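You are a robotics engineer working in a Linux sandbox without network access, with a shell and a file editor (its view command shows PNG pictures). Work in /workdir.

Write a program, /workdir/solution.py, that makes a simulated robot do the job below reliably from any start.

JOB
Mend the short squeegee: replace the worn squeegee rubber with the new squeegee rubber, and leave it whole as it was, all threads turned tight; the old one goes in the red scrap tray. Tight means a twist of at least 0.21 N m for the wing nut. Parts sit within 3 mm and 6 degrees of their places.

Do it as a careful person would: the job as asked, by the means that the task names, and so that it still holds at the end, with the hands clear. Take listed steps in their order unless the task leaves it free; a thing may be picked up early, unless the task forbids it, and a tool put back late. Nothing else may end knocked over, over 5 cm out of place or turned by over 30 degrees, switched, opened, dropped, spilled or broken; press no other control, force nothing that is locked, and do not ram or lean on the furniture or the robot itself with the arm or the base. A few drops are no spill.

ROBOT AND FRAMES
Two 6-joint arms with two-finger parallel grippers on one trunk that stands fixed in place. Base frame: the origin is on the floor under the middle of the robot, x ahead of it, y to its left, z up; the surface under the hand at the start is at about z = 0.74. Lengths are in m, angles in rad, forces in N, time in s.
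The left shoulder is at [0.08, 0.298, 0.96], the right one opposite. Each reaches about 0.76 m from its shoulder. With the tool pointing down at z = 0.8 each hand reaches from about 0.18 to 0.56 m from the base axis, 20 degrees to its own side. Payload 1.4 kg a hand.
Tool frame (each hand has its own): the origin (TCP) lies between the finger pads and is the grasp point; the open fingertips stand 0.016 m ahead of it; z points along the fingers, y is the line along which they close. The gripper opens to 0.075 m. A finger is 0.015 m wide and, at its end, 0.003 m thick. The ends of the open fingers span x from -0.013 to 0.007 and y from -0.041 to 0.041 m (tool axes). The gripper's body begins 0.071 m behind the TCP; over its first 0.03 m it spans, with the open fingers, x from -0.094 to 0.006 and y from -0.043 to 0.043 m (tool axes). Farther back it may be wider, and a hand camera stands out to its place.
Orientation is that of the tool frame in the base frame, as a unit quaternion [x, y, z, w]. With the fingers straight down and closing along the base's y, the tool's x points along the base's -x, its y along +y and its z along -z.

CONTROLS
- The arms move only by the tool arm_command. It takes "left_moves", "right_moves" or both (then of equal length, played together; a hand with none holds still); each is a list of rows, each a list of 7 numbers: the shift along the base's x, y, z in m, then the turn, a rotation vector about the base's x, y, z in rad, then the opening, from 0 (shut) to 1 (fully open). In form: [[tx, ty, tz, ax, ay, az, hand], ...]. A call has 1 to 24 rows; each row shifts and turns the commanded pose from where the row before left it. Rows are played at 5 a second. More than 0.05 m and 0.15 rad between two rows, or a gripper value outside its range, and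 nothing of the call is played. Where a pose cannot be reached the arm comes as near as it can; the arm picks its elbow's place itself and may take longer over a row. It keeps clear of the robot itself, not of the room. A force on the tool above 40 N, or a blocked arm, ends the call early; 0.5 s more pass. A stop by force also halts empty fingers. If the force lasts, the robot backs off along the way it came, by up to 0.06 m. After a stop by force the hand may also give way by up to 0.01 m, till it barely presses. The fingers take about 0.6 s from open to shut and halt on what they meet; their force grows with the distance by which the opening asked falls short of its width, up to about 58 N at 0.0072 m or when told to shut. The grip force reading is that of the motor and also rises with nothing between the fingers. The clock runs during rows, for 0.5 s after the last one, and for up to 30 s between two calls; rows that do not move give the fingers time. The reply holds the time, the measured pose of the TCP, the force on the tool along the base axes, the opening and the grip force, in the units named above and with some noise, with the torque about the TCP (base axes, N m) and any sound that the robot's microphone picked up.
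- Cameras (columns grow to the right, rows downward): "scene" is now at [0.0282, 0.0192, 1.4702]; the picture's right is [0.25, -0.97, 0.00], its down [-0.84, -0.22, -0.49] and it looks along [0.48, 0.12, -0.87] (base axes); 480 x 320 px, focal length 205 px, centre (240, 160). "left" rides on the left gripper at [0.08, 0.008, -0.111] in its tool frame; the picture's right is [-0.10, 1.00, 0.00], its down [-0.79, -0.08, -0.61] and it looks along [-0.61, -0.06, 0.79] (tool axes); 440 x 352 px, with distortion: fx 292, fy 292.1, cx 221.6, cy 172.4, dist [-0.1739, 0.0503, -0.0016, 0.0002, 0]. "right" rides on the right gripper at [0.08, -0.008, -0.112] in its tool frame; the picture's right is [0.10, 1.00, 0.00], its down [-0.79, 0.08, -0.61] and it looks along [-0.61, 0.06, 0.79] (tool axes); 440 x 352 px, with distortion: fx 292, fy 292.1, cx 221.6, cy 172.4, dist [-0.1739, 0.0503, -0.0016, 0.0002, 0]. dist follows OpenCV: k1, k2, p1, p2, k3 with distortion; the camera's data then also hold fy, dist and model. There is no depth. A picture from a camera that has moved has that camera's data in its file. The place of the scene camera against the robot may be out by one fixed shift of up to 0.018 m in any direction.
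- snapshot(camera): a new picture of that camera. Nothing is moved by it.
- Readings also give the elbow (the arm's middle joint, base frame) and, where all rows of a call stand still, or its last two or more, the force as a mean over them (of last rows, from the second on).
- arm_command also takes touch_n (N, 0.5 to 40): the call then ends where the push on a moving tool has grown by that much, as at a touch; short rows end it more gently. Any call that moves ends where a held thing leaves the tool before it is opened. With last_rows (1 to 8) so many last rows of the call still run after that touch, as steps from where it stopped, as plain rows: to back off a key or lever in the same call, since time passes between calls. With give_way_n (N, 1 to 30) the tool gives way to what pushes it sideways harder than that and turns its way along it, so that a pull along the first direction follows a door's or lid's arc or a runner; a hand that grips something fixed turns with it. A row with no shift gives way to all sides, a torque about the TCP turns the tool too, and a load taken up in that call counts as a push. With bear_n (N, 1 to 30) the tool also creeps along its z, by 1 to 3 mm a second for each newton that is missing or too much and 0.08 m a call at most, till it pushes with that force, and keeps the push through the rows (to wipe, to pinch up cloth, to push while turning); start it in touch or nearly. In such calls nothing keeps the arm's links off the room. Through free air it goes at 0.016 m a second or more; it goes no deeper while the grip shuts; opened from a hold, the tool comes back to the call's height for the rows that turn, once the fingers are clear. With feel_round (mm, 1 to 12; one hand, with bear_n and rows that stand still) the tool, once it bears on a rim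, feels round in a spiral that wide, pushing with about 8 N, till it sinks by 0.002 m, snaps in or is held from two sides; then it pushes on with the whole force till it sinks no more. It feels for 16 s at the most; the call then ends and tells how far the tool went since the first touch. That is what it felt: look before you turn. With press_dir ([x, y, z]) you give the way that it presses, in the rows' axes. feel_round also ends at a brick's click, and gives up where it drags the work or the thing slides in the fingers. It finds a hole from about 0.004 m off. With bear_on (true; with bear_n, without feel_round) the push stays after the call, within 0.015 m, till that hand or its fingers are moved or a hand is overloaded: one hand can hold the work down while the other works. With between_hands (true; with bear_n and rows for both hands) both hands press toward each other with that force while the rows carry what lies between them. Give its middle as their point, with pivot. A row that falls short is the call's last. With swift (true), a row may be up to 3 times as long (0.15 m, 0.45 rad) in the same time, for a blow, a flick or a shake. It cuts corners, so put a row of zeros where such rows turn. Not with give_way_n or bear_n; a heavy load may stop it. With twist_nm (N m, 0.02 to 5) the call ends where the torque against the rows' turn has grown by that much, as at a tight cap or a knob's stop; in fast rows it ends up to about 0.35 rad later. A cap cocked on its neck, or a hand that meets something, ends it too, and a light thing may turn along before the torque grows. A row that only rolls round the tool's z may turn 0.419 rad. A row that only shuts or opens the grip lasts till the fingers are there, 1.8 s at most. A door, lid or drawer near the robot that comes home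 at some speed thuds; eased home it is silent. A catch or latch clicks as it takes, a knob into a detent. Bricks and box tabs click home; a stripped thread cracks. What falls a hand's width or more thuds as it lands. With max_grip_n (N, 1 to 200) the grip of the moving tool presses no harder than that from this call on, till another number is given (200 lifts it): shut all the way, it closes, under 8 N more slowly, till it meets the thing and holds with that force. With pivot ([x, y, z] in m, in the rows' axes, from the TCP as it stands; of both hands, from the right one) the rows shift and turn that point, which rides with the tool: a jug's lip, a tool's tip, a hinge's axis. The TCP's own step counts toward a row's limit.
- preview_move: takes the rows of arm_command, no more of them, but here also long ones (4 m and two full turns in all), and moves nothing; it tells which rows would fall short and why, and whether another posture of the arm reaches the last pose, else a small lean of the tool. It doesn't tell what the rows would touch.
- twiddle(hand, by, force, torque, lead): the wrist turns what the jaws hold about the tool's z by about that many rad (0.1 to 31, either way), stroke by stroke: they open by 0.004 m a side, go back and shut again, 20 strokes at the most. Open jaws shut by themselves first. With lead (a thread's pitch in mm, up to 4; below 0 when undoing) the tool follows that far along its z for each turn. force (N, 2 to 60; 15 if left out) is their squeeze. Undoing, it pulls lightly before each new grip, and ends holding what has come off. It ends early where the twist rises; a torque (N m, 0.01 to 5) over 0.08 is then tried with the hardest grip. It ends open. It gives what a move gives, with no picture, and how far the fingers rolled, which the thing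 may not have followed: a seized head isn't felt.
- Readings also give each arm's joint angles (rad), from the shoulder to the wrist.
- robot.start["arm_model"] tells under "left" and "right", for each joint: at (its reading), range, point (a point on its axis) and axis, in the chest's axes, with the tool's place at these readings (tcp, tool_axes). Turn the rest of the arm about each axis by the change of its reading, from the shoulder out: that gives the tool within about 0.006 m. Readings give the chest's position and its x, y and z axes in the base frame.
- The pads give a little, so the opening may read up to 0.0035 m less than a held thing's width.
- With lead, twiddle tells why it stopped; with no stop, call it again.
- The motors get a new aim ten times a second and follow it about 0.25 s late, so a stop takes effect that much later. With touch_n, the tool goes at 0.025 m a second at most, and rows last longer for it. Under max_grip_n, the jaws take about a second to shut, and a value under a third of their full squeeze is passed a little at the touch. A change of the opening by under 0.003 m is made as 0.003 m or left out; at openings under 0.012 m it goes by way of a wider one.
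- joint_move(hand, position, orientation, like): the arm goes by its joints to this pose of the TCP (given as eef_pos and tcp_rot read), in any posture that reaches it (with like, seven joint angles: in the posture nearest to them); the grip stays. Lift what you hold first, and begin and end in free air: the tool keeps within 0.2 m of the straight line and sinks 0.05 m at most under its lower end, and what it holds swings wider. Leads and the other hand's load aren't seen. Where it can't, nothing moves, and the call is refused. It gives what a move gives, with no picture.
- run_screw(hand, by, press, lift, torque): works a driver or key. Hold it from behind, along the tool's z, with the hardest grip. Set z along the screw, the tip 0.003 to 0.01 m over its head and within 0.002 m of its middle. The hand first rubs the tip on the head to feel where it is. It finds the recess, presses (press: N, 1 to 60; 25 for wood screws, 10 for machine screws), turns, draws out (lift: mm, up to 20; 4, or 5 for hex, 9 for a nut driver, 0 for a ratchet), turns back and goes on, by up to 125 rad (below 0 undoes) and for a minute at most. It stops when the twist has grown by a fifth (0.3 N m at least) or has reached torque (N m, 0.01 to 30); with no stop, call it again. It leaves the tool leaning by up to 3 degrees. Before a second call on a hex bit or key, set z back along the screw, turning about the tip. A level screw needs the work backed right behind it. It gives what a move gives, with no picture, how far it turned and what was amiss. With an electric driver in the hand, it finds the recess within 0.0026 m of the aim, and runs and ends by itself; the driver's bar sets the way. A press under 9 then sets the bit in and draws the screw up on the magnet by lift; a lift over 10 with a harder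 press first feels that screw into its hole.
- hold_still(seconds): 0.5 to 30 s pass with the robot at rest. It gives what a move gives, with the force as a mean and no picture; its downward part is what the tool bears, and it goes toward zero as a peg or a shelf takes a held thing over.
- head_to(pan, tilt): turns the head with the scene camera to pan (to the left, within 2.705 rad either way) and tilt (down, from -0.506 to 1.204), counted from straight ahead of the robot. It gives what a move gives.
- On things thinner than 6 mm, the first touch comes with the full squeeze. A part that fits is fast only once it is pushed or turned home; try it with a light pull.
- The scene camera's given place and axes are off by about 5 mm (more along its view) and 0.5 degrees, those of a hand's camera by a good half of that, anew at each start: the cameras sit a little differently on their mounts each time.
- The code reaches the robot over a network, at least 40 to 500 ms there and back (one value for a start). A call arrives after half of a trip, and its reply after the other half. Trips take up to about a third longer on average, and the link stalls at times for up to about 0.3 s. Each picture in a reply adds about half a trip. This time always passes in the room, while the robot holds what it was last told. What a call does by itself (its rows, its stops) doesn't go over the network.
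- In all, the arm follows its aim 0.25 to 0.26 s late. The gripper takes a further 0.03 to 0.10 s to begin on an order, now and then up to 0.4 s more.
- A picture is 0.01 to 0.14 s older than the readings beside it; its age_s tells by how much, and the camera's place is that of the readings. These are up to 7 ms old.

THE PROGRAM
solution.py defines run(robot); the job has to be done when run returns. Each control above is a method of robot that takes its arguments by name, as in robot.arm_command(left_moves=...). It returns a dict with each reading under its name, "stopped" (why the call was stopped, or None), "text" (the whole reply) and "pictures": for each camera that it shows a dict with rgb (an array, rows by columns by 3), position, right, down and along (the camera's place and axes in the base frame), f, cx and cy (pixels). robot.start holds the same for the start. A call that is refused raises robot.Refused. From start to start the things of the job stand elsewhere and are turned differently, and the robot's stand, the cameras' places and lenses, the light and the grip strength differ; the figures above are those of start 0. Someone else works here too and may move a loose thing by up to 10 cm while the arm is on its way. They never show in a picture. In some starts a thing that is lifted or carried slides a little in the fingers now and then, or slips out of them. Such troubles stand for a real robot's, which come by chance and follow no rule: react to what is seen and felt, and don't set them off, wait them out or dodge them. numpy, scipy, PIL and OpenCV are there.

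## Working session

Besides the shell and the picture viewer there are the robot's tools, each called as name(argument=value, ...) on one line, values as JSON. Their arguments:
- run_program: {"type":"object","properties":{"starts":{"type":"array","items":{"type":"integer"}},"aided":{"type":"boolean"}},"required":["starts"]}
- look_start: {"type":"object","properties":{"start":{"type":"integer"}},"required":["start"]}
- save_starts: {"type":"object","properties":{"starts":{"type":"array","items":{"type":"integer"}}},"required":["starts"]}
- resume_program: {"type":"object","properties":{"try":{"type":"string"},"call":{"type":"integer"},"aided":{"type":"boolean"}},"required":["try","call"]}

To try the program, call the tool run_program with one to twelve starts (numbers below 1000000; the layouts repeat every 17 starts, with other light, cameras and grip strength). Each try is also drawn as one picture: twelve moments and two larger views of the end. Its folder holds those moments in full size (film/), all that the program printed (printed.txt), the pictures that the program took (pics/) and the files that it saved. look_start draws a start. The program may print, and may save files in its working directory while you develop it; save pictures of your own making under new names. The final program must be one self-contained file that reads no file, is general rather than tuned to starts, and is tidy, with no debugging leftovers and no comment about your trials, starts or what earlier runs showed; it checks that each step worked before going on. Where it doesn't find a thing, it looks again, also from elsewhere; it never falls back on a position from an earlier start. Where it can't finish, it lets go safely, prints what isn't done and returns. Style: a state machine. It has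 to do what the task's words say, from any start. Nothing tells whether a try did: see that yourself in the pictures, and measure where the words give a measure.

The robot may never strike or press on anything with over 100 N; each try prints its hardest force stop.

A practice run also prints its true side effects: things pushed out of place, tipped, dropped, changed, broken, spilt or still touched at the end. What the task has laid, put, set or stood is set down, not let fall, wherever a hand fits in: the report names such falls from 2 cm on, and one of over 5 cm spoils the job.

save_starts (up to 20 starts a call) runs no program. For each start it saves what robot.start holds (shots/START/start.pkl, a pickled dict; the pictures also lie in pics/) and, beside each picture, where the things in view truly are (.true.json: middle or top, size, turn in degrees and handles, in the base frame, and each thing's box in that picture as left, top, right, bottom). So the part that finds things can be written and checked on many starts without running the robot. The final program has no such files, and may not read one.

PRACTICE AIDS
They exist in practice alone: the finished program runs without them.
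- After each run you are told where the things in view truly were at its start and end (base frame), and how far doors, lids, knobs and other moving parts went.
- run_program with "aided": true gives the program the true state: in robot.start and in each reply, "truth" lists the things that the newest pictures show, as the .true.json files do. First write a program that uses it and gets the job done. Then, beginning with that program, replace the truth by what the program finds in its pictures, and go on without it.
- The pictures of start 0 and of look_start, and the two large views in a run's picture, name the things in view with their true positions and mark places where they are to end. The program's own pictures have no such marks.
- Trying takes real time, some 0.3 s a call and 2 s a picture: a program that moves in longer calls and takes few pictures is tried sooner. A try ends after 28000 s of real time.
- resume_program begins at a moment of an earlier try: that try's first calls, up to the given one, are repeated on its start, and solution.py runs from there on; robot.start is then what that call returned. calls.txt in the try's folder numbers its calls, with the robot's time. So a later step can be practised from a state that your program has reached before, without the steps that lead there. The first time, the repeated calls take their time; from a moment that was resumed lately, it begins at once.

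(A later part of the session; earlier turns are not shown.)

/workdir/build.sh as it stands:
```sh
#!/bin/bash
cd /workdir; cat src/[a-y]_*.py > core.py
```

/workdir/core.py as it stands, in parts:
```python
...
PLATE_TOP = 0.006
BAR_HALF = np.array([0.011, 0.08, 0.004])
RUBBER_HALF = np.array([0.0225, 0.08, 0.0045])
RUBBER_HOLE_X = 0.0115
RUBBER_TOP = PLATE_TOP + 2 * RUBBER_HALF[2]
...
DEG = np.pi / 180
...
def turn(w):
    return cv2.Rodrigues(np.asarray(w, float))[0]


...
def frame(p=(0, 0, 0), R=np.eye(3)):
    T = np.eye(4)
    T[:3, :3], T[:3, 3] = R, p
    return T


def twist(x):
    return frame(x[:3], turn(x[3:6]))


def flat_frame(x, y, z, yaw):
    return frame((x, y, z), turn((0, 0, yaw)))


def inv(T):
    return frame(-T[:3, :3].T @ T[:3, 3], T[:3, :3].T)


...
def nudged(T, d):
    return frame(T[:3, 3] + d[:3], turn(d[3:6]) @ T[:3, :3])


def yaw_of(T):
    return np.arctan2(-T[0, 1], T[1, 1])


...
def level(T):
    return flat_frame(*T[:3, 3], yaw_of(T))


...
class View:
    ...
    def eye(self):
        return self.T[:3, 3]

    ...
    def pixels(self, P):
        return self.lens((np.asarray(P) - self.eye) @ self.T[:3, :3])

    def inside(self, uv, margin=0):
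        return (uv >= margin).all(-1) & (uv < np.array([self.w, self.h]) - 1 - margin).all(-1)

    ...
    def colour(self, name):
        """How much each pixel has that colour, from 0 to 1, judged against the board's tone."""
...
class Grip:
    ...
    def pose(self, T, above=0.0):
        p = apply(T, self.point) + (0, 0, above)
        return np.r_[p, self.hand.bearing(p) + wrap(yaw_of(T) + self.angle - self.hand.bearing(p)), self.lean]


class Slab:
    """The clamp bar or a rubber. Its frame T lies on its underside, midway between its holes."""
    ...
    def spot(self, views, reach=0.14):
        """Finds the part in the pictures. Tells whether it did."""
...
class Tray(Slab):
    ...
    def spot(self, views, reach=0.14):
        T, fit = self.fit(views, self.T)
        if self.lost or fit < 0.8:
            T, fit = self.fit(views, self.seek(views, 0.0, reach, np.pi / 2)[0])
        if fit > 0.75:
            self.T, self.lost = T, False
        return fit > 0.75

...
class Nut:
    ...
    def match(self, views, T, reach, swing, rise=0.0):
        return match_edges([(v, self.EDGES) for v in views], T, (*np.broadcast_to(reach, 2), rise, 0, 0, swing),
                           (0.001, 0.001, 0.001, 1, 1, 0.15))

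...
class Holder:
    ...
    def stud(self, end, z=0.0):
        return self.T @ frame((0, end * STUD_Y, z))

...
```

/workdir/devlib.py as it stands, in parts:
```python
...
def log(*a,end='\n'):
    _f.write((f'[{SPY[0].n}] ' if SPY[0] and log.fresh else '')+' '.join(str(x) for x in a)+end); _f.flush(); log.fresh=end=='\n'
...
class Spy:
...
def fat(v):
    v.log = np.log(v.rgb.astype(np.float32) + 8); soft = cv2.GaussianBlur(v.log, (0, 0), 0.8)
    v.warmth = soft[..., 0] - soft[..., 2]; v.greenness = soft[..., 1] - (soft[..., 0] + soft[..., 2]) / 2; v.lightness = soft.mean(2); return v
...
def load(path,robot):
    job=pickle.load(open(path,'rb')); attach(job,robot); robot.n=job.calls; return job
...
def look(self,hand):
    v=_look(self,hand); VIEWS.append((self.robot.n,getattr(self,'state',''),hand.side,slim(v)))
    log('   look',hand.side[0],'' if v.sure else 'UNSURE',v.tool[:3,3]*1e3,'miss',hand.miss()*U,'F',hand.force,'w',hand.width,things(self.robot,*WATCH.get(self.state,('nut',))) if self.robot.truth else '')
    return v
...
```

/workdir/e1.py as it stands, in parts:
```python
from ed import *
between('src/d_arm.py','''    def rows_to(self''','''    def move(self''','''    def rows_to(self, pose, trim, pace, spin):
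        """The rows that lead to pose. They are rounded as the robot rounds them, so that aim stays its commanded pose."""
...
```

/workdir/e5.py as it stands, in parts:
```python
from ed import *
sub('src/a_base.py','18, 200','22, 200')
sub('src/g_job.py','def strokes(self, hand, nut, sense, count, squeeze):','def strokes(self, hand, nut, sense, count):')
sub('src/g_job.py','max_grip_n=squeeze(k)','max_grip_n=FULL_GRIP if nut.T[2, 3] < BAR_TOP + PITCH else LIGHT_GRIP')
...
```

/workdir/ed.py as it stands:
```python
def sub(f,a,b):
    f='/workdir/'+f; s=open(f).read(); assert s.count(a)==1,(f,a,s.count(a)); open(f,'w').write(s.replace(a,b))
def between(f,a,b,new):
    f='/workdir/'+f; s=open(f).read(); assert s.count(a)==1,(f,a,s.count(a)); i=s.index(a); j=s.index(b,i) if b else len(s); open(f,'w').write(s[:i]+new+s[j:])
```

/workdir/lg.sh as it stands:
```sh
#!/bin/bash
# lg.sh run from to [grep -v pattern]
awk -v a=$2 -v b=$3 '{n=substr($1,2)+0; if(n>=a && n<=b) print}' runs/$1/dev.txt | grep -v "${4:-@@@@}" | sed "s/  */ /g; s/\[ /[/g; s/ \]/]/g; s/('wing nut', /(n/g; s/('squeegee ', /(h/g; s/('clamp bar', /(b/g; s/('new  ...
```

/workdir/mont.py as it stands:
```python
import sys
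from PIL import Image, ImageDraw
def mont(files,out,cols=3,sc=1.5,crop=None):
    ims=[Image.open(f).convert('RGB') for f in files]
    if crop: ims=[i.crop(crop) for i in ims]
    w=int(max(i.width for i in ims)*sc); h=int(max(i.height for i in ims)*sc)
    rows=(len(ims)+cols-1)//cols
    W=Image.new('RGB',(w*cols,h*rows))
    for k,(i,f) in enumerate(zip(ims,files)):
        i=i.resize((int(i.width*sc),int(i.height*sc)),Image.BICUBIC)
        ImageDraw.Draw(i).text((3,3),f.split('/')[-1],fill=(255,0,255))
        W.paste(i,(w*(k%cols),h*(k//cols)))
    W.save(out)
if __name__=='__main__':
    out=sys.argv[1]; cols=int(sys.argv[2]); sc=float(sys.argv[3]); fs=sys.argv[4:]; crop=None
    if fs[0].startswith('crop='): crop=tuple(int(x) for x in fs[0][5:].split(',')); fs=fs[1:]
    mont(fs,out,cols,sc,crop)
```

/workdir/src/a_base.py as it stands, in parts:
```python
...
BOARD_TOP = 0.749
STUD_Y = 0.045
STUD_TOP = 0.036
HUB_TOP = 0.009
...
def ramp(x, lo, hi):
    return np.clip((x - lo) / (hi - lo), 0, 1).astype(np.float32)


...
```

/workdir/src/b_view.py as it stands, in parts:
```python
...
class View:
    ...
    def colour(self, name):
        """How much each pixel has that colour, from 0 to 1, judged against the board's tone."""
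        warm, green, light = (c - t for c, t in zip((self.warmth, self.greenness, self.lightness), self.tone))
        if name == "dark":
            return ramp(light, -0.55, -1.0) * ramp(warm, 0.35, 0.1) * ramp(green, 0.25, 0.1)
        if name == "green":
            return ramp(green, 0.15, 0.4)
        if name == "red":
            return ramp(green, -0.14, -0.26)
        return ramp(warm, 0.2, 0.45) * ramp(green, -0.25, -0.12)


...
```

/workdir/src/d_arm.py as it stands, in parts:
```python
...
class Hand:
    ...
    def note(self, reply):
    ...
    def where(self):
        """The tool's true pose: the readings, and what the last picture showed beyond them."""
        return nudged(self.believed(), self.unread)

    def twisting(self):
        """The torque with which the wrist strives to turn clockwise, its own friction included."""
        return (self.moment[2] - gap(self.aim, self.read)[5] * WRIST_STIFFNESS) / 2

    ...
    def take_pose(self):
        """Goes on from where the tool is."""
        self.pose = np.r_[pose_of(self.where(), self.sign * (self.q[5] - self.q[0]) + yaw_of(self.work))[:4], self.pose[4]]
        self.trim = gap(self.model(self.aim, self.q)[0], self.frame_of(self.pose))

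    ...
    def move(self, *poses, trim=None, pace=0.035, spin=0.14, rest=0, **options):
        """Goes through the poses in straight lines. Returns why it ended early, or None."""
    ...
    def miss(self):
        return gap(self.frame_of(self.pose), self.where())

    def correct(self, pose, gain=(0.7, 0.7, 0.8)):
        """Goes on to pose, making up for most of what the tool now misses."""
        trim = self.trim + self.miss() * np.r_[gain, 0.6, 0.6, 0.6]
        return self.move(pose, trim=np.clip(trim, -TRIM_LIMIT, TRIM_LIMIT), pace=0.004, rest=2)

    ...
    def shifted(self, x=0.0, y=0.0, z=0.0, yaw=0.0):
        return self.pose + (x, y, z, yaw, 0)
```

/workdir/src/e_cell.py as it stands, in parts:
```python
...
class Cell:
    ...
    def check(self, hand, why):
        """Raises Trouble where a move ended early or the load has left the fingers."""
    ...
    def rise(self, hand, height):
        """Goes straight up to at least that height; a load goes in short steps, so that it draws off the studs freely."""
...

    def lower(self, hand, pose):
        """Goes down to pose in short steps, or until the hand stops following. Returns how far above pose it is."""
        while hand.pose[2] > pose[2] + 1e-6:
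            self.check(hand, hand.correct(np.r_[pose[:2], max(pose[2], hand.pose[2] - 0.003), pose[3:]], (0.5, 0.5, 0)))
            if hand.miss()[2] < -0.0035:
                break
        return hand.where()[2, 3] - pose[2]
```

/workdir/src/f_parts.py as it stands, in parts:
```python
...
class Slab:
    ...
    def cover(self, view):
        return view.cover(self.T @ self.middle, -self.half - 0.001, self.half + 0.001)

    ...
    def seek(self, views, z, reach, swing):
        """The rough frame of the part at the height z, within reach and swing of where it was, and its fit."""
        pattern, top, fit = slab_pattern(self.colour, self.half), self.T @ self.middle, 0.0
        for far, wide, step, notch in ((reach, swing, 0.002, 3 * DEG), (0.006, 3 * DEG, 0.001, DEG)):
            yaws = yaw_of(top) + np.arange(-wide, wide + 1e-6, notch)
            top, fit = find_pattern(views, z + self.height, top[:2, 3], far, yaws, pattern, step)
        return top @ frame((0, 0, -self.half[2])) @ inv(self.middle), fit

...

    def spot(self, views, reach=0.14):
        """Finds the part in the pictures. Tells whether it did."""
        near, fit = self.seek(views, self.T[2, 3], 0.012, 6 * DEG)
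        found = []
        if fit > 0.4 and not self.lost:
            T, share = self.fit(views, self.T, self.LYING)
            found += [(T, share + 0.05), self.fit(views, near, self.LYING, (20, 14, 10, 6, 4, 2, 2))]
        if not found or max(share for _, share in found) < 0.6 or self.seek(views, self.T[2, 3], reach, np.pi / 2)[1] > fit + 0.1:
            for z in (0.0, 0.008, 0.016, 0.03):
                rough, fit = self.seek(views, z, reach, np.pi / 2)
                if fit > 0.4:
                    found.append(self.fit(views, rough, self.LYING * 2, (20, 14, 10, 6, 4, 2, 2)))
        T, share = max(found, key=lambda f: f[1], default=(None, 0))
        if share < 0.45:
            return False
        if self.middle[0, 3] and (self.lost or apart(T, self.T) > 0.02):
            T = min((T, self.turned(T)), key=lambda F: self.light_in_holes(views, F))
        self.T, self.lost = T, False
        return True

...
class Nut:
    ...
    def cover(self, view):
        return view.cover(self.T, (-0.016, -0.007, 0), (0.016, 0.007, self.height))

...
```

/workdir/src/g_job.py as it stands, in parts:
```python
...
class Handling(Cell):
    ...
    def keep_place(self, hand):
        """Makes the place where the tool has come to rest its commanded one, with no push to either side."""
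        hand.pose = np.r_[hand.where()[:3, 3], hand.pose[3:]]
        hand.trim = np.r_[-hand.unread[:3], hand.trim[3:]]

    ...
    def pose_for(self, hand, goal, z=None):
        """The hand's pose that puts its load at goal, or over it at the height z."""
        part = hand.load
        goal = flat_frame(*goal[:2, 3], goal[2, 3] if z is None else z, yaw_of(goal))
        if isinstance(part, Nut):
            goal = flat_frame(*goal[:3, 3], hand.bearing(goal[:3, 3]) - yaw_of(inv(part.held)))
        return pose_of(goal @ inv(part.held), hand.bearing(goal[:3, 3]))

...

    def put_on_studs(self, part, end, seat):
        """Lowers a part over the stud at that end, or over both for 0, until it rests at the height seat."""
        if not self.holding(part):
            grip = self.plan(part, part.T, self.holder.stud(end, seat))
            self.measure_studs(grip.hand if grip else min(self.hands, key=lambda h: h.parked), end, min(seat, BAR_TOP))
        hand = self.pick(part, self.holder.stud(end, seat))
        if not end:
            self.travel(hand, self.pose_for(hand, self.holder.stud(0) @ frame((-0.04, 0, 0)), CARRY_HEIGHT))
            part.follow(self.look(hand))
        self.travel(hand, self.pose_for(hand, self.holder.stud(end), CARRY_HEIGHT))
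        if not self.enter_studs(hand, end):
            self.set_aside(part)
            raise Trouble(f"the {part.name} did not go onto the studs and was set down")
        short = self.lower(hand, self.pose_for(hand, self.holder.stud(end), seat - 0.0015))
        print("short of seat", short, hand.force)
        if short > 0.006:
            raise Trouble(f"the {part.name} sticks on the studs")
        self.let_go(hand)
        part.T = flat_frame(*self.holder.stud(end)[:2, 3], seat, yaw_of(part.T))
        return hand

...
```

```bash
cd /workdir && W=230 ./lg.sh 025_start9 400 425 "follow"; echo ...; W=230 ./lg.sh 025_start9 560 640
```

```text
[402] look r [-11.49 -34.67 35.89] miss [-0.01 4.67 0.11 0.56 -0.38 0.5] F [-7.6 -5.1 1.] w 0.0607 [(old[493,60,759],-90,6),(h[529,60,767],-90,0),(t[525,-180,761],-90,0)]
[404] look r [-9.78 -32.51 20.38] miss [-2.14 2.61 -0.13 0.25 0.38 0.45] F [-3.32 -2.92 1.94] w 0.0607 [(old[493,60,759],-90,6),(h[529,60,767],-90,0),(t[525,-180,761],-90,0)]
[406] look r UNSURE [-12.7 -27.72 8.71] miss [0.76 -1.94 -0.16 -0.14 -0.1 -0.03] F [-7.67 -5.27 1.89] w 0.0607 [(old[493,60,759],-90,6),(h[529,60,767],-90,0),(t[525,-180,761],-90,0)]
[408] look r [-10.53 -29.05 9.05] miss [-3.37 0.34 -1.91 -0.38 0.16 0.28] F [5.44 1.96 6.35] w 0.0605 [(old[493,60,759],-90,6),(h[529,60,767],-90,0),(t[525,-180,761],-90,0)]
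[408] the worn rubber is 234 mm from where it was
[411] look r [-183.01 36.48 64.93] miss [3.38 -1.03 4.19 -0.06 -0.85 0.57] F [4.3 7.6 0.6] w 0.0607 [(old[493,60,759],-90,6),(h[529,60,767],-90,0),(t[525,-180,761],-90,0)]
[414] look l [-200.43 43.39 100.58] miss [0.49 -0.81 -0.58 0.08 -0.36 -0.77] F [-3. 2.8 -0.5] w 0.075 [(old[493,60,759],-90,6),(h[529,60,767],-90,0),(t[525,-180,761],-90,0)]
[418] look r [-14.65 -32.13 41.73] miss [-2.48 4.29 -0.78 0.17 0.1 0.64] F [1.4 -0.6 2.3] w 0.0607 [(old[493,60,759],-90,6),(h[529,60,767],-90,0),(t[525,-180,761],-90,0)]
[418] the worn rubber is 10 mm from where it was
[422] look r [-12.89 -29.86 37.22] miss [0.86 0.11 -1.98 0.03 -0.02 -0.64] F [0.2 -0.3 1.8] w 0.0607 [(old[493,60,759],-90,6),(h[529,60,767],-90,0),(t[525,-180,761],-90,0)]
[424] look r [-12.91 -30.15 19.78] miss [0.9 0.3 0.64 0.04 -0.1 -0.64] F [-6.42 -4.58 1.11] w 0.0607 [(old[493,60,759],-90,6),(h[529,60,767],-90,0),(t[525,-180,761],-90,0)]
...
[561] look l [4.04 -7.02 69.59] miss [-4.04 7.02 0.41 0.34 0.35 1.59] F [-9.8 5. -0.7] w 0.075 [(new[493,60,759],-90,1),(b[377,59,753],-90,0),(h[529,60,767],-90,0)]
[563] look l [8.14 -3.43 69.89] miss [-8.14 3.43 0.11 0.32 0.01 -0.94] F [-10.3 5.9 -0.7] w 0.075 [(new[493,60,759],-90,1),(b[377,59,753],-90,0),(h[529,60,767],-90,0)]
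[563] studs (-1,1): [0.1 -0.32] 0.21 fit 0.57
[566] look l [-124.96 18.52 31.3] miss [-4.46 -0.52 -1.93 -0.36 0.35 -0.06] F [-1. 0.9 1.6] w 0.0381 [(new[493,60,759],-90,1),(b[377,59,753],-90,0),(h[529,60,767],-90,0)]
[568] look l [-127.16 17.91 14.68] miss [-2.29 0.31 0.24 -0.25 0.35 -0.] F [0.15 0.24 2.05] w 0.0381 [(new[493,60,759],-90,1),(b[377,59,753],-90,0),(h[529,60,767],-90,0)]
[570] look l [-129.42 17.14 3.44] miss [-0.02 1.13 0.26 0.22 0. 0.11] F [-0.37 0.18 2.34] w 0.0381 [(new[493,60,759],-90,1),(b[377,59,753],-90,0),(h[529,60,767],-90,0)]
[572] look l [-129.39 16.95 3.34] miss [-0.05 1.32 0.36 0.23 -0.1 0.14] F [-2.99 2.02 2.19] w 0.0209 [(new[493,60,759],-90,1),(b[377,59,753],-90,0),(h[529,60,767],-90,0)]
[580] STOP stopped in row 7 (left hand): the held thing left the tool; the commanded pose is now the measured one clock: 829.7 left_eef_pos: [0.4736,0.0844,0.8155] left_tcp_rot: [0.723,0.677,-0.112,0.076] left_ft_force: [0.3,0.4,0
[582] put the clamp bar back: the clamp bar slipped out of the fingers
[584] === STATE fit_bar -1 clock 833.2 pics 99 real 977
[587] look l [3.16 -5.98 68.89] miss [-3.16 5.98 1.11 0.51 0.02 1.81] F [3.8 -1.9 0.3] w 0.0748 [(new[493,60,759],-90,3),(b[459,71,753],-90,0),(h[529,60,767],-90,0)]
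[589] look l [8.13 -4.17 70.27] miss [-8.13 4.17 -0.27 -0.23 0.16 -0.73] F [-9.6 4.6 -0.7] w 0.0748 [(new[493,60,759],-90,3),(b[459,71,753],-90,0),(h[529,60,767],-90,0)]
[589] studs (-1,1): [0.22 -0.5] 0.14 fit 0.56
[591] look l [-36.79 -1.98 93.44] miss [0.27 0.94 6.56 -0.07 -1.38 1.29] F [9.6 -5.2 0.] w 0.0748 [(new[493,60,759],-90,3),(b[459,71,753],-90,0),(h[529,60,767],-90,0)]
[594] look l [-51.11 42.11 52.25] miss [-0.49 -0.93 -4.63 -0.52 0.38 -0.47] F [-0.8 -0.5 1.9] w 0.0376 [(new[493,60,759],-90,3),(b[459,71,753],-90,0),(h[529,60,767],-90,0)]
[594] the clamp bar is 15 mm from where it was
[598] look l [-44. 36.86 41.65] miss [-1.96 -2.65 -4.49 -0.64 0.17 -0.51] F [0. 0.5 1.2] w 0.0376 [(new[493,60,759],-90,3),(b[459,71,753],-90,0),(h[529,60,767],-90,0)]
[600] look l [-45.06 32.77 17.24] miss [-0.78 -1.36 0.37 -0.44 -0.1 0.] F [-0.39 1. 2.65] w 0.0376 [(new[493,60,759],-90,6),(b[459,71,753],-90,0),(h[529,60,767],-90,0)]
[602] look l [-44.94 32.65 16.3] miss [-1.26 -3.32 -13.21 -0.59 0.33 -0.01] F [-2.6 2.79 23.46] w 0.0374 [(new[493,60,759],-90,7),(b[459,71,753],-90,0),(h[529,60,767],-90,0)]
[604] look l [-44.77 32.46 16.21] miss [-1.48 -3.08 -13.13 -0.69 0.36 -0.42] F [-5.73 4.39 30.19] w 0.0372 [(new[493,60,759],-90,7),(b[459,71,753],-90,0),(h[529,60,767],-90,0)]
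[606] look l [-45.05 32.35 16.09] miss [-1.13 -2.56 -12.34 -0.73 0.33 -0.67] F [-3.88 4.08 29.2] w 0.0372 [(new[493,60,760],-90,9),(b[459,71,753],-90,0),(h[529,60,767],-90,0)]
[608] look l [-44.85 32.34 16.28] miss [-1.47 -3.1 -13.37 -1.14 0.48 -0.58] F [-5.74 5.97 30.5] w 0.0372 [(new[493,60,760],-90,9),(b[459,71,753],-90,0),(h[529,60,767],-90,0)]
[610] look l [-45. 32.21 15.98] miss [-1.2 -3.12 -13.14 -1.05 0.43 -0.67] F [-7.01 5.05 30.54] w 0.0372 [(new[493,60,760],-90,9),(b[459,71,753],-90,0),(h[529,59,767],-90,0)]
[612] look l [-45.02 32.16 15.98] miss [-1.34 -2.99 -13.15 -0.87 0.5 -0.64] F [-3.72 3.89 30.77] w 0.0372 [(new[493,60,760],-90,10),(b[459,71,753],-90,0),(h[529,59,767],-90,0)]
[614] look l [-44.97 32.18 16.2] miss [-1.33 -2.58 -12.8 -0.08 -0. -0.57] F [-6.25 5.26 30.74] w 0.0372 [(new[493,60,760],-90,10),(b[459,71,753],-90,0),(h[529,59,767],-90,0)]
[616] look l [-44.62 31.51 16.19] miss [-1.69 -2.15 -13.12 -0.53 -0.13 0.08] F [-3.93 4.47 30.33] w 0.0372 [(new[493,60,760],-90,10),(b[459,71,753],-90,0),(h[529,59,767],-90,0)]
[617] put the clamp bar back: the fingers did not get round the clamp bar
[618] === STATE fit_bar -1 clock 867.1 pics 113 real 1023
[621] look l [3.18 -6.6 69.68] miss [-3.18 6.6 0.32 0.39 -0. 1.77] F [-9.5 3.9 0.1] w 0.0748 [(new[493,59,759],-90,7),(b[459,71,753],-90,0),(h[529,59,767],-90,0)]
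[623] look l [5.07 -2.92 68.12] miss [-5.07 2.92 1.88 -0.28 0.05 -0.88] F [-6.5 4.2 -1.8] w 0.0748 [(new[493,59,759],-90,7),(b[459,71,753],-90,0),(h[529,59,767],-90,0)]
[623] studs (-1,1): [-0.36 -0.44] -0.16 fit 0.55
[626] look l [-45.6 30.42 33.34] miss [-0.34 -1.46 -4.1 -0.62 0.3 -0.4] F [-1. -0.4 2.7] w 0.0376 [(new[493,59,759],-90,7),(b[459,71,753],-90,0),(h[529,59,767],-90,0)]
[628] look l [-46.7 30.81 16.57] miss [0.66 -0.44 -0.36 -0.39 -0.16 -0.16] F [-3.07 0.86 3.48] w 0.0376 [(new[493,59,760],-90,10),(b[459,71,753],-90,0),(h[529,59,767],-90,0)]
[630] look l [-46.48 30.74 16.01] miss [0.21 -1.52 -13.13 -0.35 -0.04 -0.03] F [-6.08 2.9 23.91] w 0.0374 [(new[493,59,760],-90,10),(b[459,71,753],-90,0),(h[529,59,767],-90,0)]
[632] look l [-46.32 30.56 15.95] miss [0.09 -1.24 -12.89 -0.38 -0.16 -0.37] F [-6.05 2.58 29.72] w 0.0372 [(new[493,59,760],-90,10),(b[459,71,753],-90,0),(h[529,59,767],-90,0)]
[634] look l [-46.34 30.52 15.87] miss [0.16 -0.58 -11.97 -0.34 -0.15 -0.5] F [-4.83 2.17 29.77] w 0.0372 [(new[493,59,760],-90,10),(b[459,71,753],-90,0),(h[529,59,767],-90,0)]
[636] look l [-45.95 30.21 16.18] miss [-0.21 -0.04 -11.95 -0.66 -0.07 -0.22] F [-4.57 2.26 29.41] w 0.0372 [(new[493,59,760],-90,11),(b[459,71,753],-90,0),(h[529,59,767],-90,0)]
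[638] look l [-46.3 30.5 15.92] miss [0.58 -0.31 -10.97 -0.21 0.24 -0.83] F [-4.68 2.05 29.05] w 0.0372 [(new[493,59,760],-90,11),(b[459,71,753],-90,0),(h[529,59,767],-90,0)]
[640] look l [-46.33 30.5 15.86] miss [0.24 0.06 -10.99 0. 0.04 -0.5] F [-7.5 2.71 28.73] w 0.0372 [(new[493,59,760],-90,11),(b[459,71,753],-90,0),(h[529,59,767],-90,0)]
```

```bash
cd /workdir && grep -H "slipped out" runs/0*/dev.txt | cut -c1-150; echo; for r in runs/025_*; do echo -n "$r: "; grep -h "follow" $r/dev.txt | tr -d '[]' | awk '{n=NF; if($3=="nut"){a=$4;b=$6;c=$8}else{a=$6;b=$7;c=$8}; if(a>1.5||a<-1.5||b>1.5||b<-1.5||($3!="nut"&&(c>2||c<-2))) printf "%s:%s(%s,%s,%s) ",$1,$3,a,b,c}'; echo; done; grep -c "=== END done" runs/0*/dev.txt | grep -v ":0"
```

```text
runs/025_start9/dev.txt:[582] put the clamp bar back: the clamp bar slipped out of the fingers

runs/025_start1: 453:clamp(3.8,-0.8,-0.4) 678:nut(4.8,-0.,20.2) 
runs/025_start10: 
runs/025_start11: 
runs/025_start12: 678:nut(5.,-0.,19.2) 680:nut(4.5,-0.,16.6) 
runs/025_start14: 316:nut(4.3,-0.1,20.4) 438:new(0.3,-1.5,2.5) 
runs/025_start2: 
runs/025_start26: 323:nut(-1.9,0.,14.7) 422:new(0.2,-2.8,2.9) 622:new(0.3,-1.7,2.1) 
runs/025_start4: 713:nut(4.4,-0.,17.4) 717:nut(4.4,0.,18.3) 719:nut(4.4,0.,18.3) 
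runs/025_start6: 506:clamp(3.9,-0.3,-0.3) 
runs/025_start7: 
runs/025_start8: 472:clamp(3.9,0.7,-1.3) 701:nut(3.2,-0.,17.) 705:nut(3.3,-0.,16.9) 
runs/025_start9: 
runs/018_start0/dev.txt:1
runs/019_start3/dev.txt:1
runs/019_start5/dev.txt:1
runs/025_start1/dev.txt:1
runs/025_start12/dev.txt:1
runs/025_start14/dev.txt:1
runs/025_start2/dev.txt:1
runs/025_start4/dev.txt:1
```

```bash
cd /workdir && cat > t_col.py <<'E'
import sys,os,pickle,glob
sys.path.insert(0,'/workdir'); os.chdir('/workdir/my')
from devlib import *
from builtins import print
import cv2
import matplotlib
E
python t_col.py 2>&1 | tail -1
cat > t_col.py <<'E'
import sys,os,pickle,glob
sys.path.insert(0,'/workdir'); os.chdir('/workdir/my')
from devlib import *
from builtins import print
import cv2
def grid(x0,x1,y0,y1,z): return np.stack(np.meshgrid(np.linspace(x0,x1,5),np.linspace(y0,y1,30),z),-1).reshape(-1,3)
regions={'bar':np.vstack([grid(-0.008,0.008,a,b,0.023) for a,b in((-0.025,0.025),(0.065,0.077),(-0.077,-0.065))]),'plate':grid(0.018,0.024,-0.07,0.07,0.006),'board':grid(-0.16,-0.1,-0.3,0.3,0)}
D={k:[] for k in regions}
for r in sorted(glob.glob('/workdir/runs/025_*')):
    V=pickle.load(open(r+'/views.pkl','rb')); row={k:[] for k in regions}
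    for n,st,side,v in V:
        if st in('unscrew_nut','remove_nut') or (st=='remove_bar' and n<[x[0] for x in V if x[1]=='remove_bar'][0]+5):
            fat(v)
            for k,P in regions.items():
                if k=='plate' and abs(v.eye[0])>0.03: continue
                uv=v.pixels(P); ok=v.inside(uv,2); u,w=uv[ok].round().astype(int).T; ok=v.hidden[w,u]==0; u,w=u[ok],w[ok]
                row[k].append(np.c_[v.warmth[w,u],v.greenness[w,u],v.lightness[w,u]]-v.tone)
    print(r[-8:],*[f"{k} {np.percentile(np.vstack(row[k]),[3,50,97],axis=0).T.round(2).tolist()}" for k in ('bar',) if row[k]])
    for k in row: D[k]+=row[k]
im=np.zeros((600,600,3),np.float32)
for c,k in enumerate(D):
    X=np.vstack(D[k]); H,_,_=np.histogram2d(X[:,2],X[:,0],bins=150,range=[[-2,1],[-1,0.5]]); im[...,c]=cv2.resize(np.log1p(H)/np.log1p(H.max()),(600,600),interpolation=0)
im=(im*255).astype(np.uint8)
for t in range(0,600,100): im[t]=90; im[:,t]=90
cv2.imwrite('m1.png',im[...,::-1])
V=pickle.load(open('/workdir/runs/025_start9/views.pkl','rb'))
cv2.imwrite('m2.png',np.hstack([np.vstack([v.rgb,np.dstack([(fat(v).colour('orange')*255).astype(np.uint8)]*3)]) for n,st,s,v in V if n in(406,408,414)])[...,::-1])
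E
python t_col.py; python mont.py my/m3.png 2 1 my/m1.png my/m2.png
```

```text
ModuleNotFoundError: No module named 'matplotlib'
5_start1 bar [[-0.43, -0.38, -0.18], [-0.09, -0.06, -0.04], [-1.64, -0.98, -0.45]]
_start10 bar [[-0.41, -0.38, -0.22], [-0.08, -0.06, -0.04], [-1.9, -1.12, -0.39]]
_start11 bar [[-0.39, -0.37, -0.15], [-0.08, -0.06, -0.04], [-1.46, -0.86, -0.46]]
_start12 bar [[-0.41, -0.37, -0.22], [-0.08, -0.06, -0.04], [-1.98, -1.02, -0.49]]
_start14 bar [[-0.4, -0.36, -0.2], [-0.08, -0.06, -0.04], [-1.87, -1.1, -0.55]]
5_start2 bar [[-0.41, -0.36, -0.22], [-0.08, -0.06, -0.03], [-2.05, -1.22, -0.52]]
_start26 bar [[-0.42, -0.36, -0.18], [-0.09, -0.06, -0.03], [-2.0, -1.17, -0.51]]
5_start4 bar [[-0.42, -0.39, -0.18], [-0.09, -0.06, -0.04], [-1.88, -1.16, -0.64]]
5_start6 bar [[-0.4, -0.36, -0.2], [-0.07, -0.06, -0.03], [-2.01, -1.19, -0.31]]
5_start7 bar [[-0.4, -0.36, -0.2], [-0.08, -0.06, -0.04], [-1.88, -1.13, -0.4]]
5_start8 bar [[-0.44, -0.39, -0.18], [-0.09, -0.06, -0.03], [-1.62, -0.96, -0.4]]
5_start9 bar [[-0.4, -0.34, -0.17], [-0.08, -0.06, -0.03], [-2.03, -1.19, -0.38]]
```

View /workdir/my/m3.png

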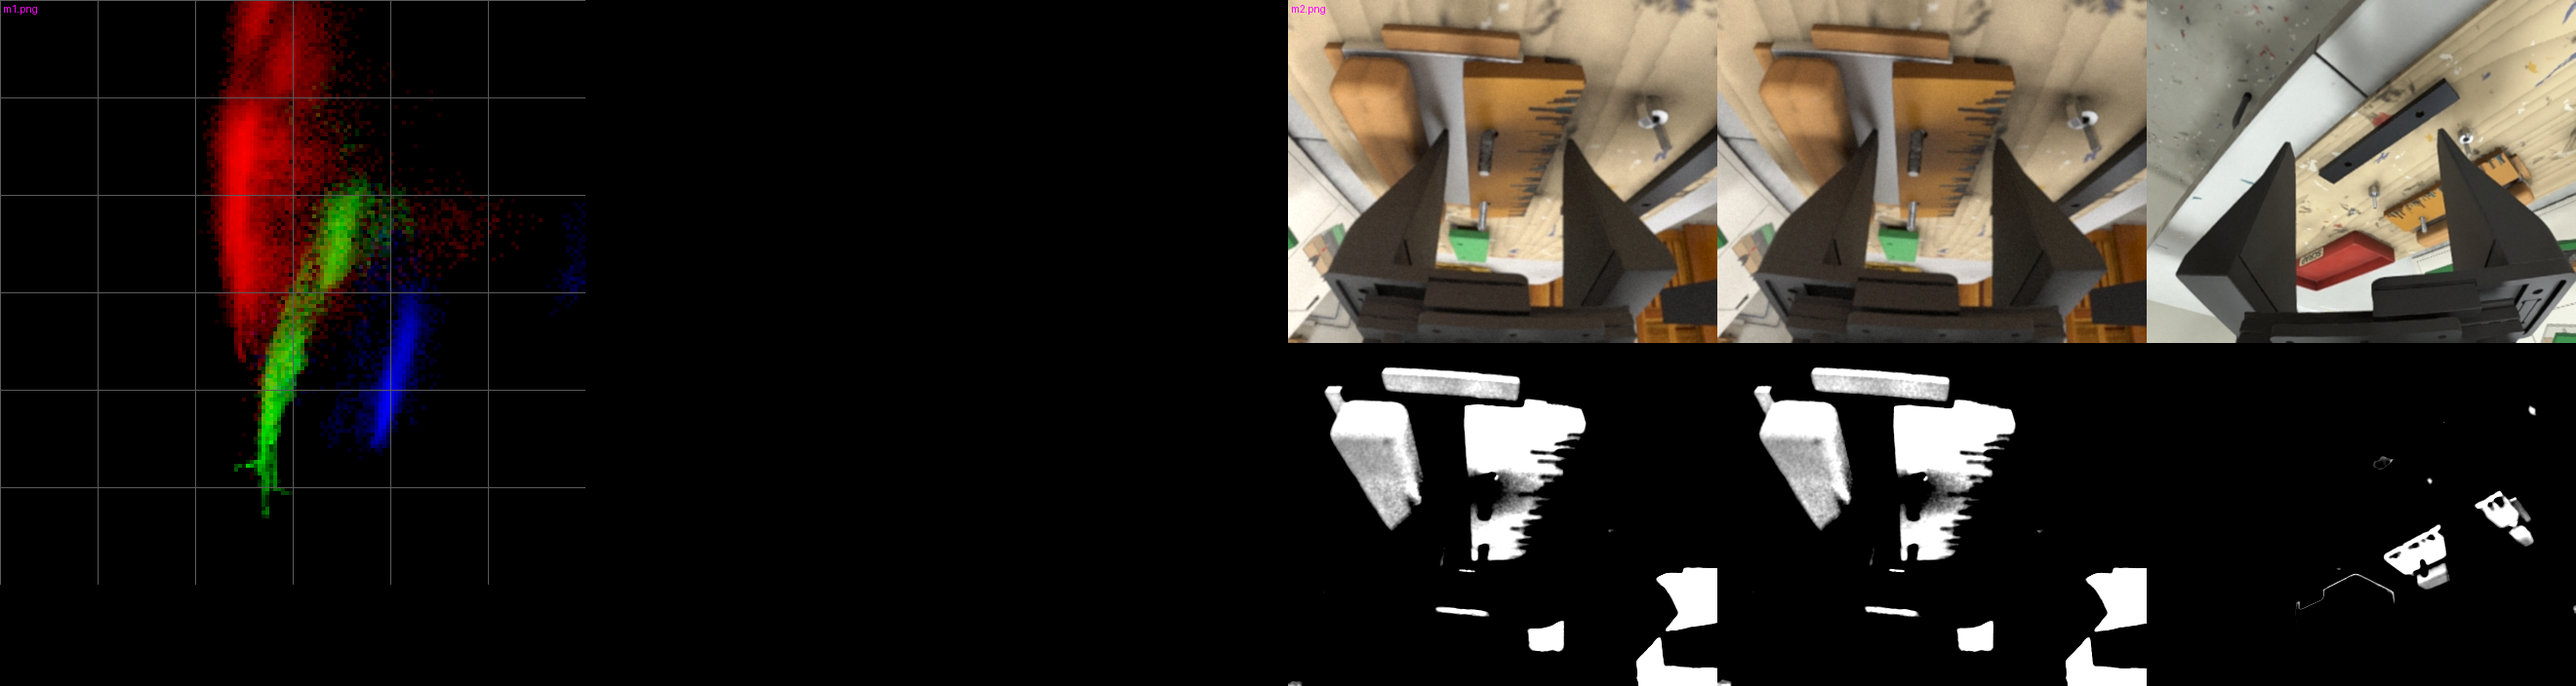

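```bash
cd /workdir && cat > t_reg.py <<'E'
import sys,os,pickle,glob,re,ast
sys.path.insert(0,'/workdir'); os.chdir('/workdir/my')
from devlib import *
from builtins import print
from multiprocessing import Pool
core.print=lambda *a,**k:None
def mk(name):
    return {'clamp bar':lambda:Slab("clamp bar","dark",BAR_HALF,0.0,RUBBER_TOP),'worn sque':lambda:Slab("worn rubber","orange",RUBBER_HALF,RUBBER_HOLE_X),'new squee':lambda:Slab("new rubber","green",RUBBER_HALF,RUBBER_HOLE_X)}[name]()
def one(r):
    cv2.setNumThreads(1)
    rng=np.random.default_rng(1); out=[]
    V={n:v for n,st,side,v in pickle.load(open(r+'/views.pkl','rb'))}
    S=None; cases=[]
    for l in open(r+'/dev.txt'):
        m=re.match(r'\[(\d+)\].*look.* w (\S+) (\[.*\])\s*$',l)
        if not m: continue
        th=ast.literal_eval(m[3]); n=int(m[1])
        for t in th:
            if t[0]=='squeegee ' and S is None: S=np.array(t[1])/1000-(0.024,0,0.018)
        cases+=[(n,float(m[2]),t) for t in th if t[0] in('clamp bar','worn sque','new squee')]
    seen={}
    for n,w,t in cases:
        p=mk(t[0]); c=np.array(t[1])/1000-S
        if abs(w-p.width)<0.003 or c[2]>0.022 or n not in V: continue
        v=V[n]; d=np.linalg.norm(v.tool[:2,3]-c[:2])
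        if d>0.06: continue
        key=(t[0],tuple(np.round(c[:2]/0.02)),round(v.tool[2,3]/0.015),round(yaw_of(v.tool)/0.5)); 
        if key in seen: continue
        seen[key]=1; fat(v)
        T=flat_frame(*c,(t[2]+90)*DEG)@inv(p.middle)
        if t[3]>1 and t[0]!='clamp bar': T=frame(c,turn((0,-t[3]*DEG,0)))@inv(p.middle)
        for mode in ('same','moved'):
            a=rng.uniform(0,7); q=rng.uniform(0.03,0.1)
            p.T=T@twist(rng.normal(size=6)*[.001,.001,.001,.01,.01,.01]) if mode=='same' else level(T)@flat_frame(q*np.cos(a),q*np.sin(a),0,rng.uniform(-.5,.5)); p.lost=False
            ok=p.spot([v]); e=np.linalg.norm((p.T@p.middle)[:3,3]-c)*1e3
            out.append((r.split('_')[-1],n,t[0],mode,'none' if not ok else 'ok' if e<5 else 'near' if e<12 else 'WRONG',round(e)))
    return out
if __name__=='__main__':
    R=sum(Pool(2).map(one,sorted(glob.glob('/workdir/runs/'+sys.argv[1]+'_*'))),[])
    import collections
    for k,c in sorted(collections.Counter((x[2],x[3],x[4]) for x in R).items()): print(k,c)
    print([x for x in R if x[4]=='WRONG' or (x[3]=='same' and x[4]!='ok')])
E
time python t_reg.py 025
```

```text
('clamp bar', 'moved', 'WRONG') 6
('clamp bar', 'moved', 'near') 6
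('clamp bar', 'moved', 'none') 7
('clamp bar', 'moved', 'ok') 67
('clamp bar', 'same', 'WRONG') 1
('clamp bar', 'same', 'near') 1
('clamp bar', 'same', 'none') 6
('clamp bar', 'same', 'ok') 78
('new squee', 'moved', 'WRONG') 7
('new squee', 'moved', 'near') 5
('new squee', 'moved', 'none') 9
('new squee', 'moved', 'ok') 57
('new squee', 'same', 'WRONG') 3
('new squee', 'same', 'near') 7
('new squee', 'same', 'none') 9
('new squee', 'same', 'ok') 59
('worn sque', 'moved', 'WRONG') 1
('worn sque', 'moved', 'near') 5
('worn sque', 'moved', 'ok') 25
('worn sque', 'same', 'ok') 31
[('start1', 326, 'clamp bar', 'moved', 'WRONG', 29), ('start1', 328, 'clamp bar', 'moved', 'WRONG', 35), ('start1', 330, 'clamp bar', 'moved', 'WRONG', 34), ('start1', 348, 'clamp bar', 'same', 'none', 2), ('start1', 453, 'new squee', 'same', 'near', 9), ('start1', 474, 'new squee', 'same', 'none', 1), ('start10', 339, 'clamp bar', 'same', 'none', 2), ('start10', 409, 'clamp bar', 'same', 'none', 3), ('start11', 328, 'clamp bar', 'same', 'none', 1), ('start11', 578, 'clamp bar', 'same', 'none', 2), ('start12', 321, 'clamp bar', 'moved', 'WRONG', 37), ('start12', 449, 'new squee', 'same', 'WRONG', 13), ('start12', 449, 'new squee', 'moved', 'WRONG', 13), ('start12', 455, 'new squee', 'same', 'none', 2), ('start12', 470, 'new squee', 'same', 'none', 1), ('start14', 569, 'new squee', 'same', 'WRONG', 14), ('start14', 569, 'new squee', 'moved', 'WRONG', 14), ('start14', 579, 'new squee', 'same', 'none', 2), ('start14', 602, 'new squee', 'same', 'none', 2), ('start2', 480, 'new squee', 'same', 'near', 7), ('start2', 480, 'new squee', 'moved', 'WRONG', 13), ('start4', 468, 'new squee', 'same', 'near', 8), ('start4', 490, 'new squee', 'same', 'none', 2), ('start6', 506, 'new squee', 'same', 'near', 9), ('start6',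 513, 'new squee', 'same', 'none', 2), ('start7', 456, 'new squee', 'same', 'near', 7), ('start7', 456, 'new squee', 'moved', 'WRONG', 19), ('start7', 463, 'new squee', 'same', 'none', 2), ('start7', 478, 'new squee', 'same', 'WRONG', 24), ('start7', 478, 'new squee', 'moved', 'WRONG', 24), ('start8', 364, 'clamp bar', 'same', 'none', 2), ('start8', 472, 'new squee', 'same', 'near', 8), ('start8', 472, 'new squee', 'moved', 'WRONG', 15), ('start8', 494, 'new squee', 'same', 'none', 1), ('start9', 402, 'worn sque', 'moved', 'WRONG', 15), ('start9', 591, 'clamp bar', 'same', 'WRONG', 13), ('start9', 591, 'clamp bar', 'moved', 'WRONG', 23), ('start9', 594, 'new squee', 'moved', 'WRONG', 22), ('start9', 651, 'new squee', 'same', 'near', 7), ('start9', 651, 'clamp bar', 'same', 'near', 9), ('start9', 651, 'clamp bar', 'moved', 'WRONG', 14)]
real	1m13.332s
user	1m46.963s
sys	0m1.080s
```

```bash
cd /workdir && cat > e2.py <<'E'
from ed import *
sub('src/b_view.py','''            return ramp(light, -0.55, -1.0) * ramp(warm, 0.35, 0.1) * ramp(green, 0.25, 0.1)
''','''            sheen = ramp(light, -0.2, -0.45) * ramp(warm, -0.27, -0.34)
            return np.maximum(ramp(light, -0.55, -1.0) * ramp(warm, 0.35, 0.1), sheen) * ramp(green, 0.25, 0.1)
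''')
between('src/f_parts.py','''    def spot(self, views, reach=0.14):
        """Finds the part in the pictures. Tells whether it did."""''','''        if self.middle[0, 3] and''','''    def overlap(self, views, T):
        """How well the part's colour fills its outline at T and ends there, from 0 to 1."""
        filled, whole, box, around = 0, 300, T @ self.middle, self.half + (0.004, 0.02, 0)
        for view in views:
            colour, inside = view.colour(self.colour) * (1 - view.hidden), view.cover(box, -self.half, self.half) * (1 - view.hidden)
            filled += (colour * inside).sum()
            whole += np.maximum(inside, colour * view.cover(box, -around, around)).sum()
        return filled / whole

    def spot(self, views, reach=0.14):
        """Finds the part in the pictures. Tells whether it did."""
        def judge(guess, spread, reaches=(20, 14, 10, 6, 4, 2, 2), bonus=0.0):
            T, share = self.fit(views, guess, spread, reaches)
            overlap = self.overlap(views, T)
            on_bench = (T @ self.middle)[0, 3] > BOARD_FRONT - 0.01 and T[2, 3] > -0.015
            return T, (share + overlap + bonus) * (share > 0.45 and overlap > 0.4 and on_bench)

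        near, fit = self.seek(views, self.T[2, 3], 0.012, 6 * DEG)
        found = [(None, 0)]
        if not self.lost:
            found += [judge(self.T, self.LYING, (10, 8, 6, 4, 2, 2), 0.05), judge(near, self.LYING)]
        if max(score for _, score in found) < 1.4 or self.seek(views, self.T[2, 3], reach, np.pi / 2)[1] > fit + 0.1:
            for z in (0.0, 0.008, 0.016, 0.03):
                rough, fit = self.seek(views, z, reach, np.pi / 2)
                if fit > 0.35:
                    found.append(judge(rough, self.LYING * 2))
        T, score = max(found, key=lambda f: f[1])
        if not score:
            return False
''')
sub('src/a_base.py','''STUD_Y = 0.045
''','''BOARD_FRONT = -0.165
STUD_Y = 0.045
''')
sub('t_reg.py','''        cases+=[(n,float(m[2]),t) for t in th if t[0] in('clamp bar','worn sque','new squee')]''','''        cases+=[(n,float(m[2]),t) for t in th if t[0] in('clamp bar','worn sque','new squee') and not (t[0]=='new squee' and ST[n]!='fit_new')]''')
sub('t_reg.py','''    S=None; cases=[]''','''    ST={n:st for n,st,side,v in pickle.load(open(r+'/views.pkl','rb'))}; S=None; cases=[]''')
E
python e2.py && ./build.sh && time python t_reg.py 025
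```

```text
('clamp bar', 'moved', 'WRONG') 2
('clamp bar', 'moved', 'near') 5
('clamp bar', 'moved', 'none') 2
('clamp bar', 'moved', 'ok') 77
('clamp bar', 'same', 'WRONG') 1
('clamp bar', 'same', 'near') 1
('clamp bar', 'same', 'ok') 84
('new squee', 'moved', 'ok') 37
('new squee', 'same', 'ok') 37
('worn sque', 'moved', 'WRONG') 1
('worn sque', 'moved', 'near') 5
('worn sque', 'moved', 'ok') 25
('worn sque', 'same', 'ok') 31
[('start9', 402, 'worn sque', 'moved', 'WRONG', 15), ('start9', 591, 'clamp bar', 'same', 'WRONG', 13), ('start9', 591, 'clamp bar', 'moved', 'WRONG', 23), ('start9', 651, 'clamp bar', 'same', 'near', 5), ('start9', 651, 'clamp bar', 'moved', 'WRONG', 15)]
real	1m1.984s
user	1m31.722s
sys	0m1.127s
```

```bash
cd /workdir && cat > e3.py <<'E'
from ed import *
between('src/e_cell.py','''    def lower(self, hand, pose):''','','''    def lower(self, hand, pose):
        """Goes down to pose in short steps, or until something bears the hand. Returns how far above pose it is."""
        for _ in range(int((hand.pose[2] - pose[2]) / 0.003) + 4):
            arrived = hand.pose[2] < pose[2] + 1e-6
            step = np.r_[pose[:2], max(pose[2], hand.pose[2] - 0.003), pose[3:]]
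            self.check(hand, hand.correct(step, (0.4, 0.4, 0.6 * arrived)))
            lag = -hand.miss()[2]
            if hand.bears() and lag > 0.003 or lag > 0.008 or step[2] == pose[2] and (lag < 0.002 or hand.bears()):
                break
        return hand.where()[2, 3] - pose[2]


''')
sub('src/d_arm.py','''    def twisting(self):''','''    def bears(self):
        """Whether the tool presses down by more than the joints' friction shows."""
        return self.force[2] > 4.5

    def twisting(self):''')
sub('src/g_job.py','''    def put_on_studs(self''','''    def slide_home(self, hand, pose):
        """Lowers the load down the studs to pose; where it catches on their collars, it is swayed under a light push."""
        for sway in (0.003, 0.004, 0.005, 0.005):
            short = self.lower(hand, pose)
            print("short of seat", short, hand.force)
            if short < 0.005:
                return True
            self.keep_place(hand)
            ways = np.array([(0, 0, 0), (0, 1, 0), (0, -1, 0), (1, 0, 0), (-1, 0, 0), (0, 0, 5), (0, 0, -5), (0, 0, 0)]) * sway
            self.check(hand, hand.move(*(hand.shifted(x, y, -0.005, yaw) for x, y, yaw in ways), pace=0.003, spin=0.02, rest=2))
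        return False

    def put_on_studs(self''')
sub('src/g_job.py','''        short = self.lower(hand, self.pose_for(hand, self.holder.stud(end), seat - 0.0015))
        print("short of seat", short, hand.force)
        if short > 0.006:
''','''        if not self.slide_home(hand, self.pose_for(hand, self.holder.stud(end), seat - 0.0015)):
''')
E
python e3.py && ./build.sh && cat > solution.py <<'E'
import sys; sys.path.insert(0,'/workdir')
from devlib import *
def run(robot):
    robot=Spy(robot); job=load('/workdir/runs/025_start14/s_431.pkl',robot); h=job.hands[0]
    h.note(robot.start); h.aim=nudged(h.read,np.r_[0,0,-0.005,0,0,0]); job.look(h); h.take_pose(); job.keep_place(h)
    for off in ((0,0),(0,-1.5),(0,1.5),(1.5,0),(-1.5,0),(1.2,1.2),(-1.2,-1.2),(1.2,-1.2),(-1.2,1.2),(0,0),(0,0)):
        goal=job.holder.stud(0)@frame((off[0]/1e3,off[1]/1e3,0))
        log('--',off,job.slide_home(h,job.pose_for(h,goal,PLATE_TOP-0.0015)))
        job.look(h); job.keep_place(h); job.rise(h,0.033)
E
```

```text
(no output)
```

resume_program(try="025_start14", call=426, aided=true)

```text
start 14: the program ran to its end; ended at 1093 s after 186 calls; force stops 0; side effects: squeegee rubber is still touched; picture: runs/029_start14/film.png
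truly, at the start (base frame, m): new squeegee rubber middle [0.469, 0.195, 0.761], turned -90.0 degrees; clamp bar middle [0.455, -0.04, 0.768], turned -90.0 degrees; wing nut middle [0.455, 0.005, 0.781], turned -90.0 degrees; wing nut middle [0.455, -0.085, 0.781], turned -90.0 degrees; worn squeegee rubber middle [0.444, -0.04, 0.759], turned -90.0 degrees; squeegee work board middle [0.425, -0.04, 0.748], turned -90.0 degrees; squeegee holder middle [0.479, -0.04, 0.767], turned -90.0 degrees; red scrap tray middle [0.475, -0.28, 0.761], turned -90.0 degrees
truly, at the end (base frame, m): new squeegee rubber middle [0.444, -0.04, 0.782], turned -90.0 degrees; clamp bar middle [0.327, -0.041, 0.753], turned -90.0 degrees; wing nut middle [0.379, 0.02, 0.758], turned -41.0 degrees; wing nut middle [0.381, -0.101, 0.758], turned 29.0 degrees; worn squeegee rubber middle [0.475, -0.284, 0.757], turned -89.0 degrees; red scrap tray top [0.476, -0.28, 0.753], turned -90.0 degrees; squeegee work board middle [0.425, -0.04, 0.748], turned -90.0 degrees; squeegee holder middle [0.479, -0.039, 0.767], turned -90.0 degrees; red scrap tray middle [0.476, -0.28, 0.761], turned -90.0 degrees; squeegee leaflet middle [0.75, 0.045, 0.873], turned -100.0 degrees
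```

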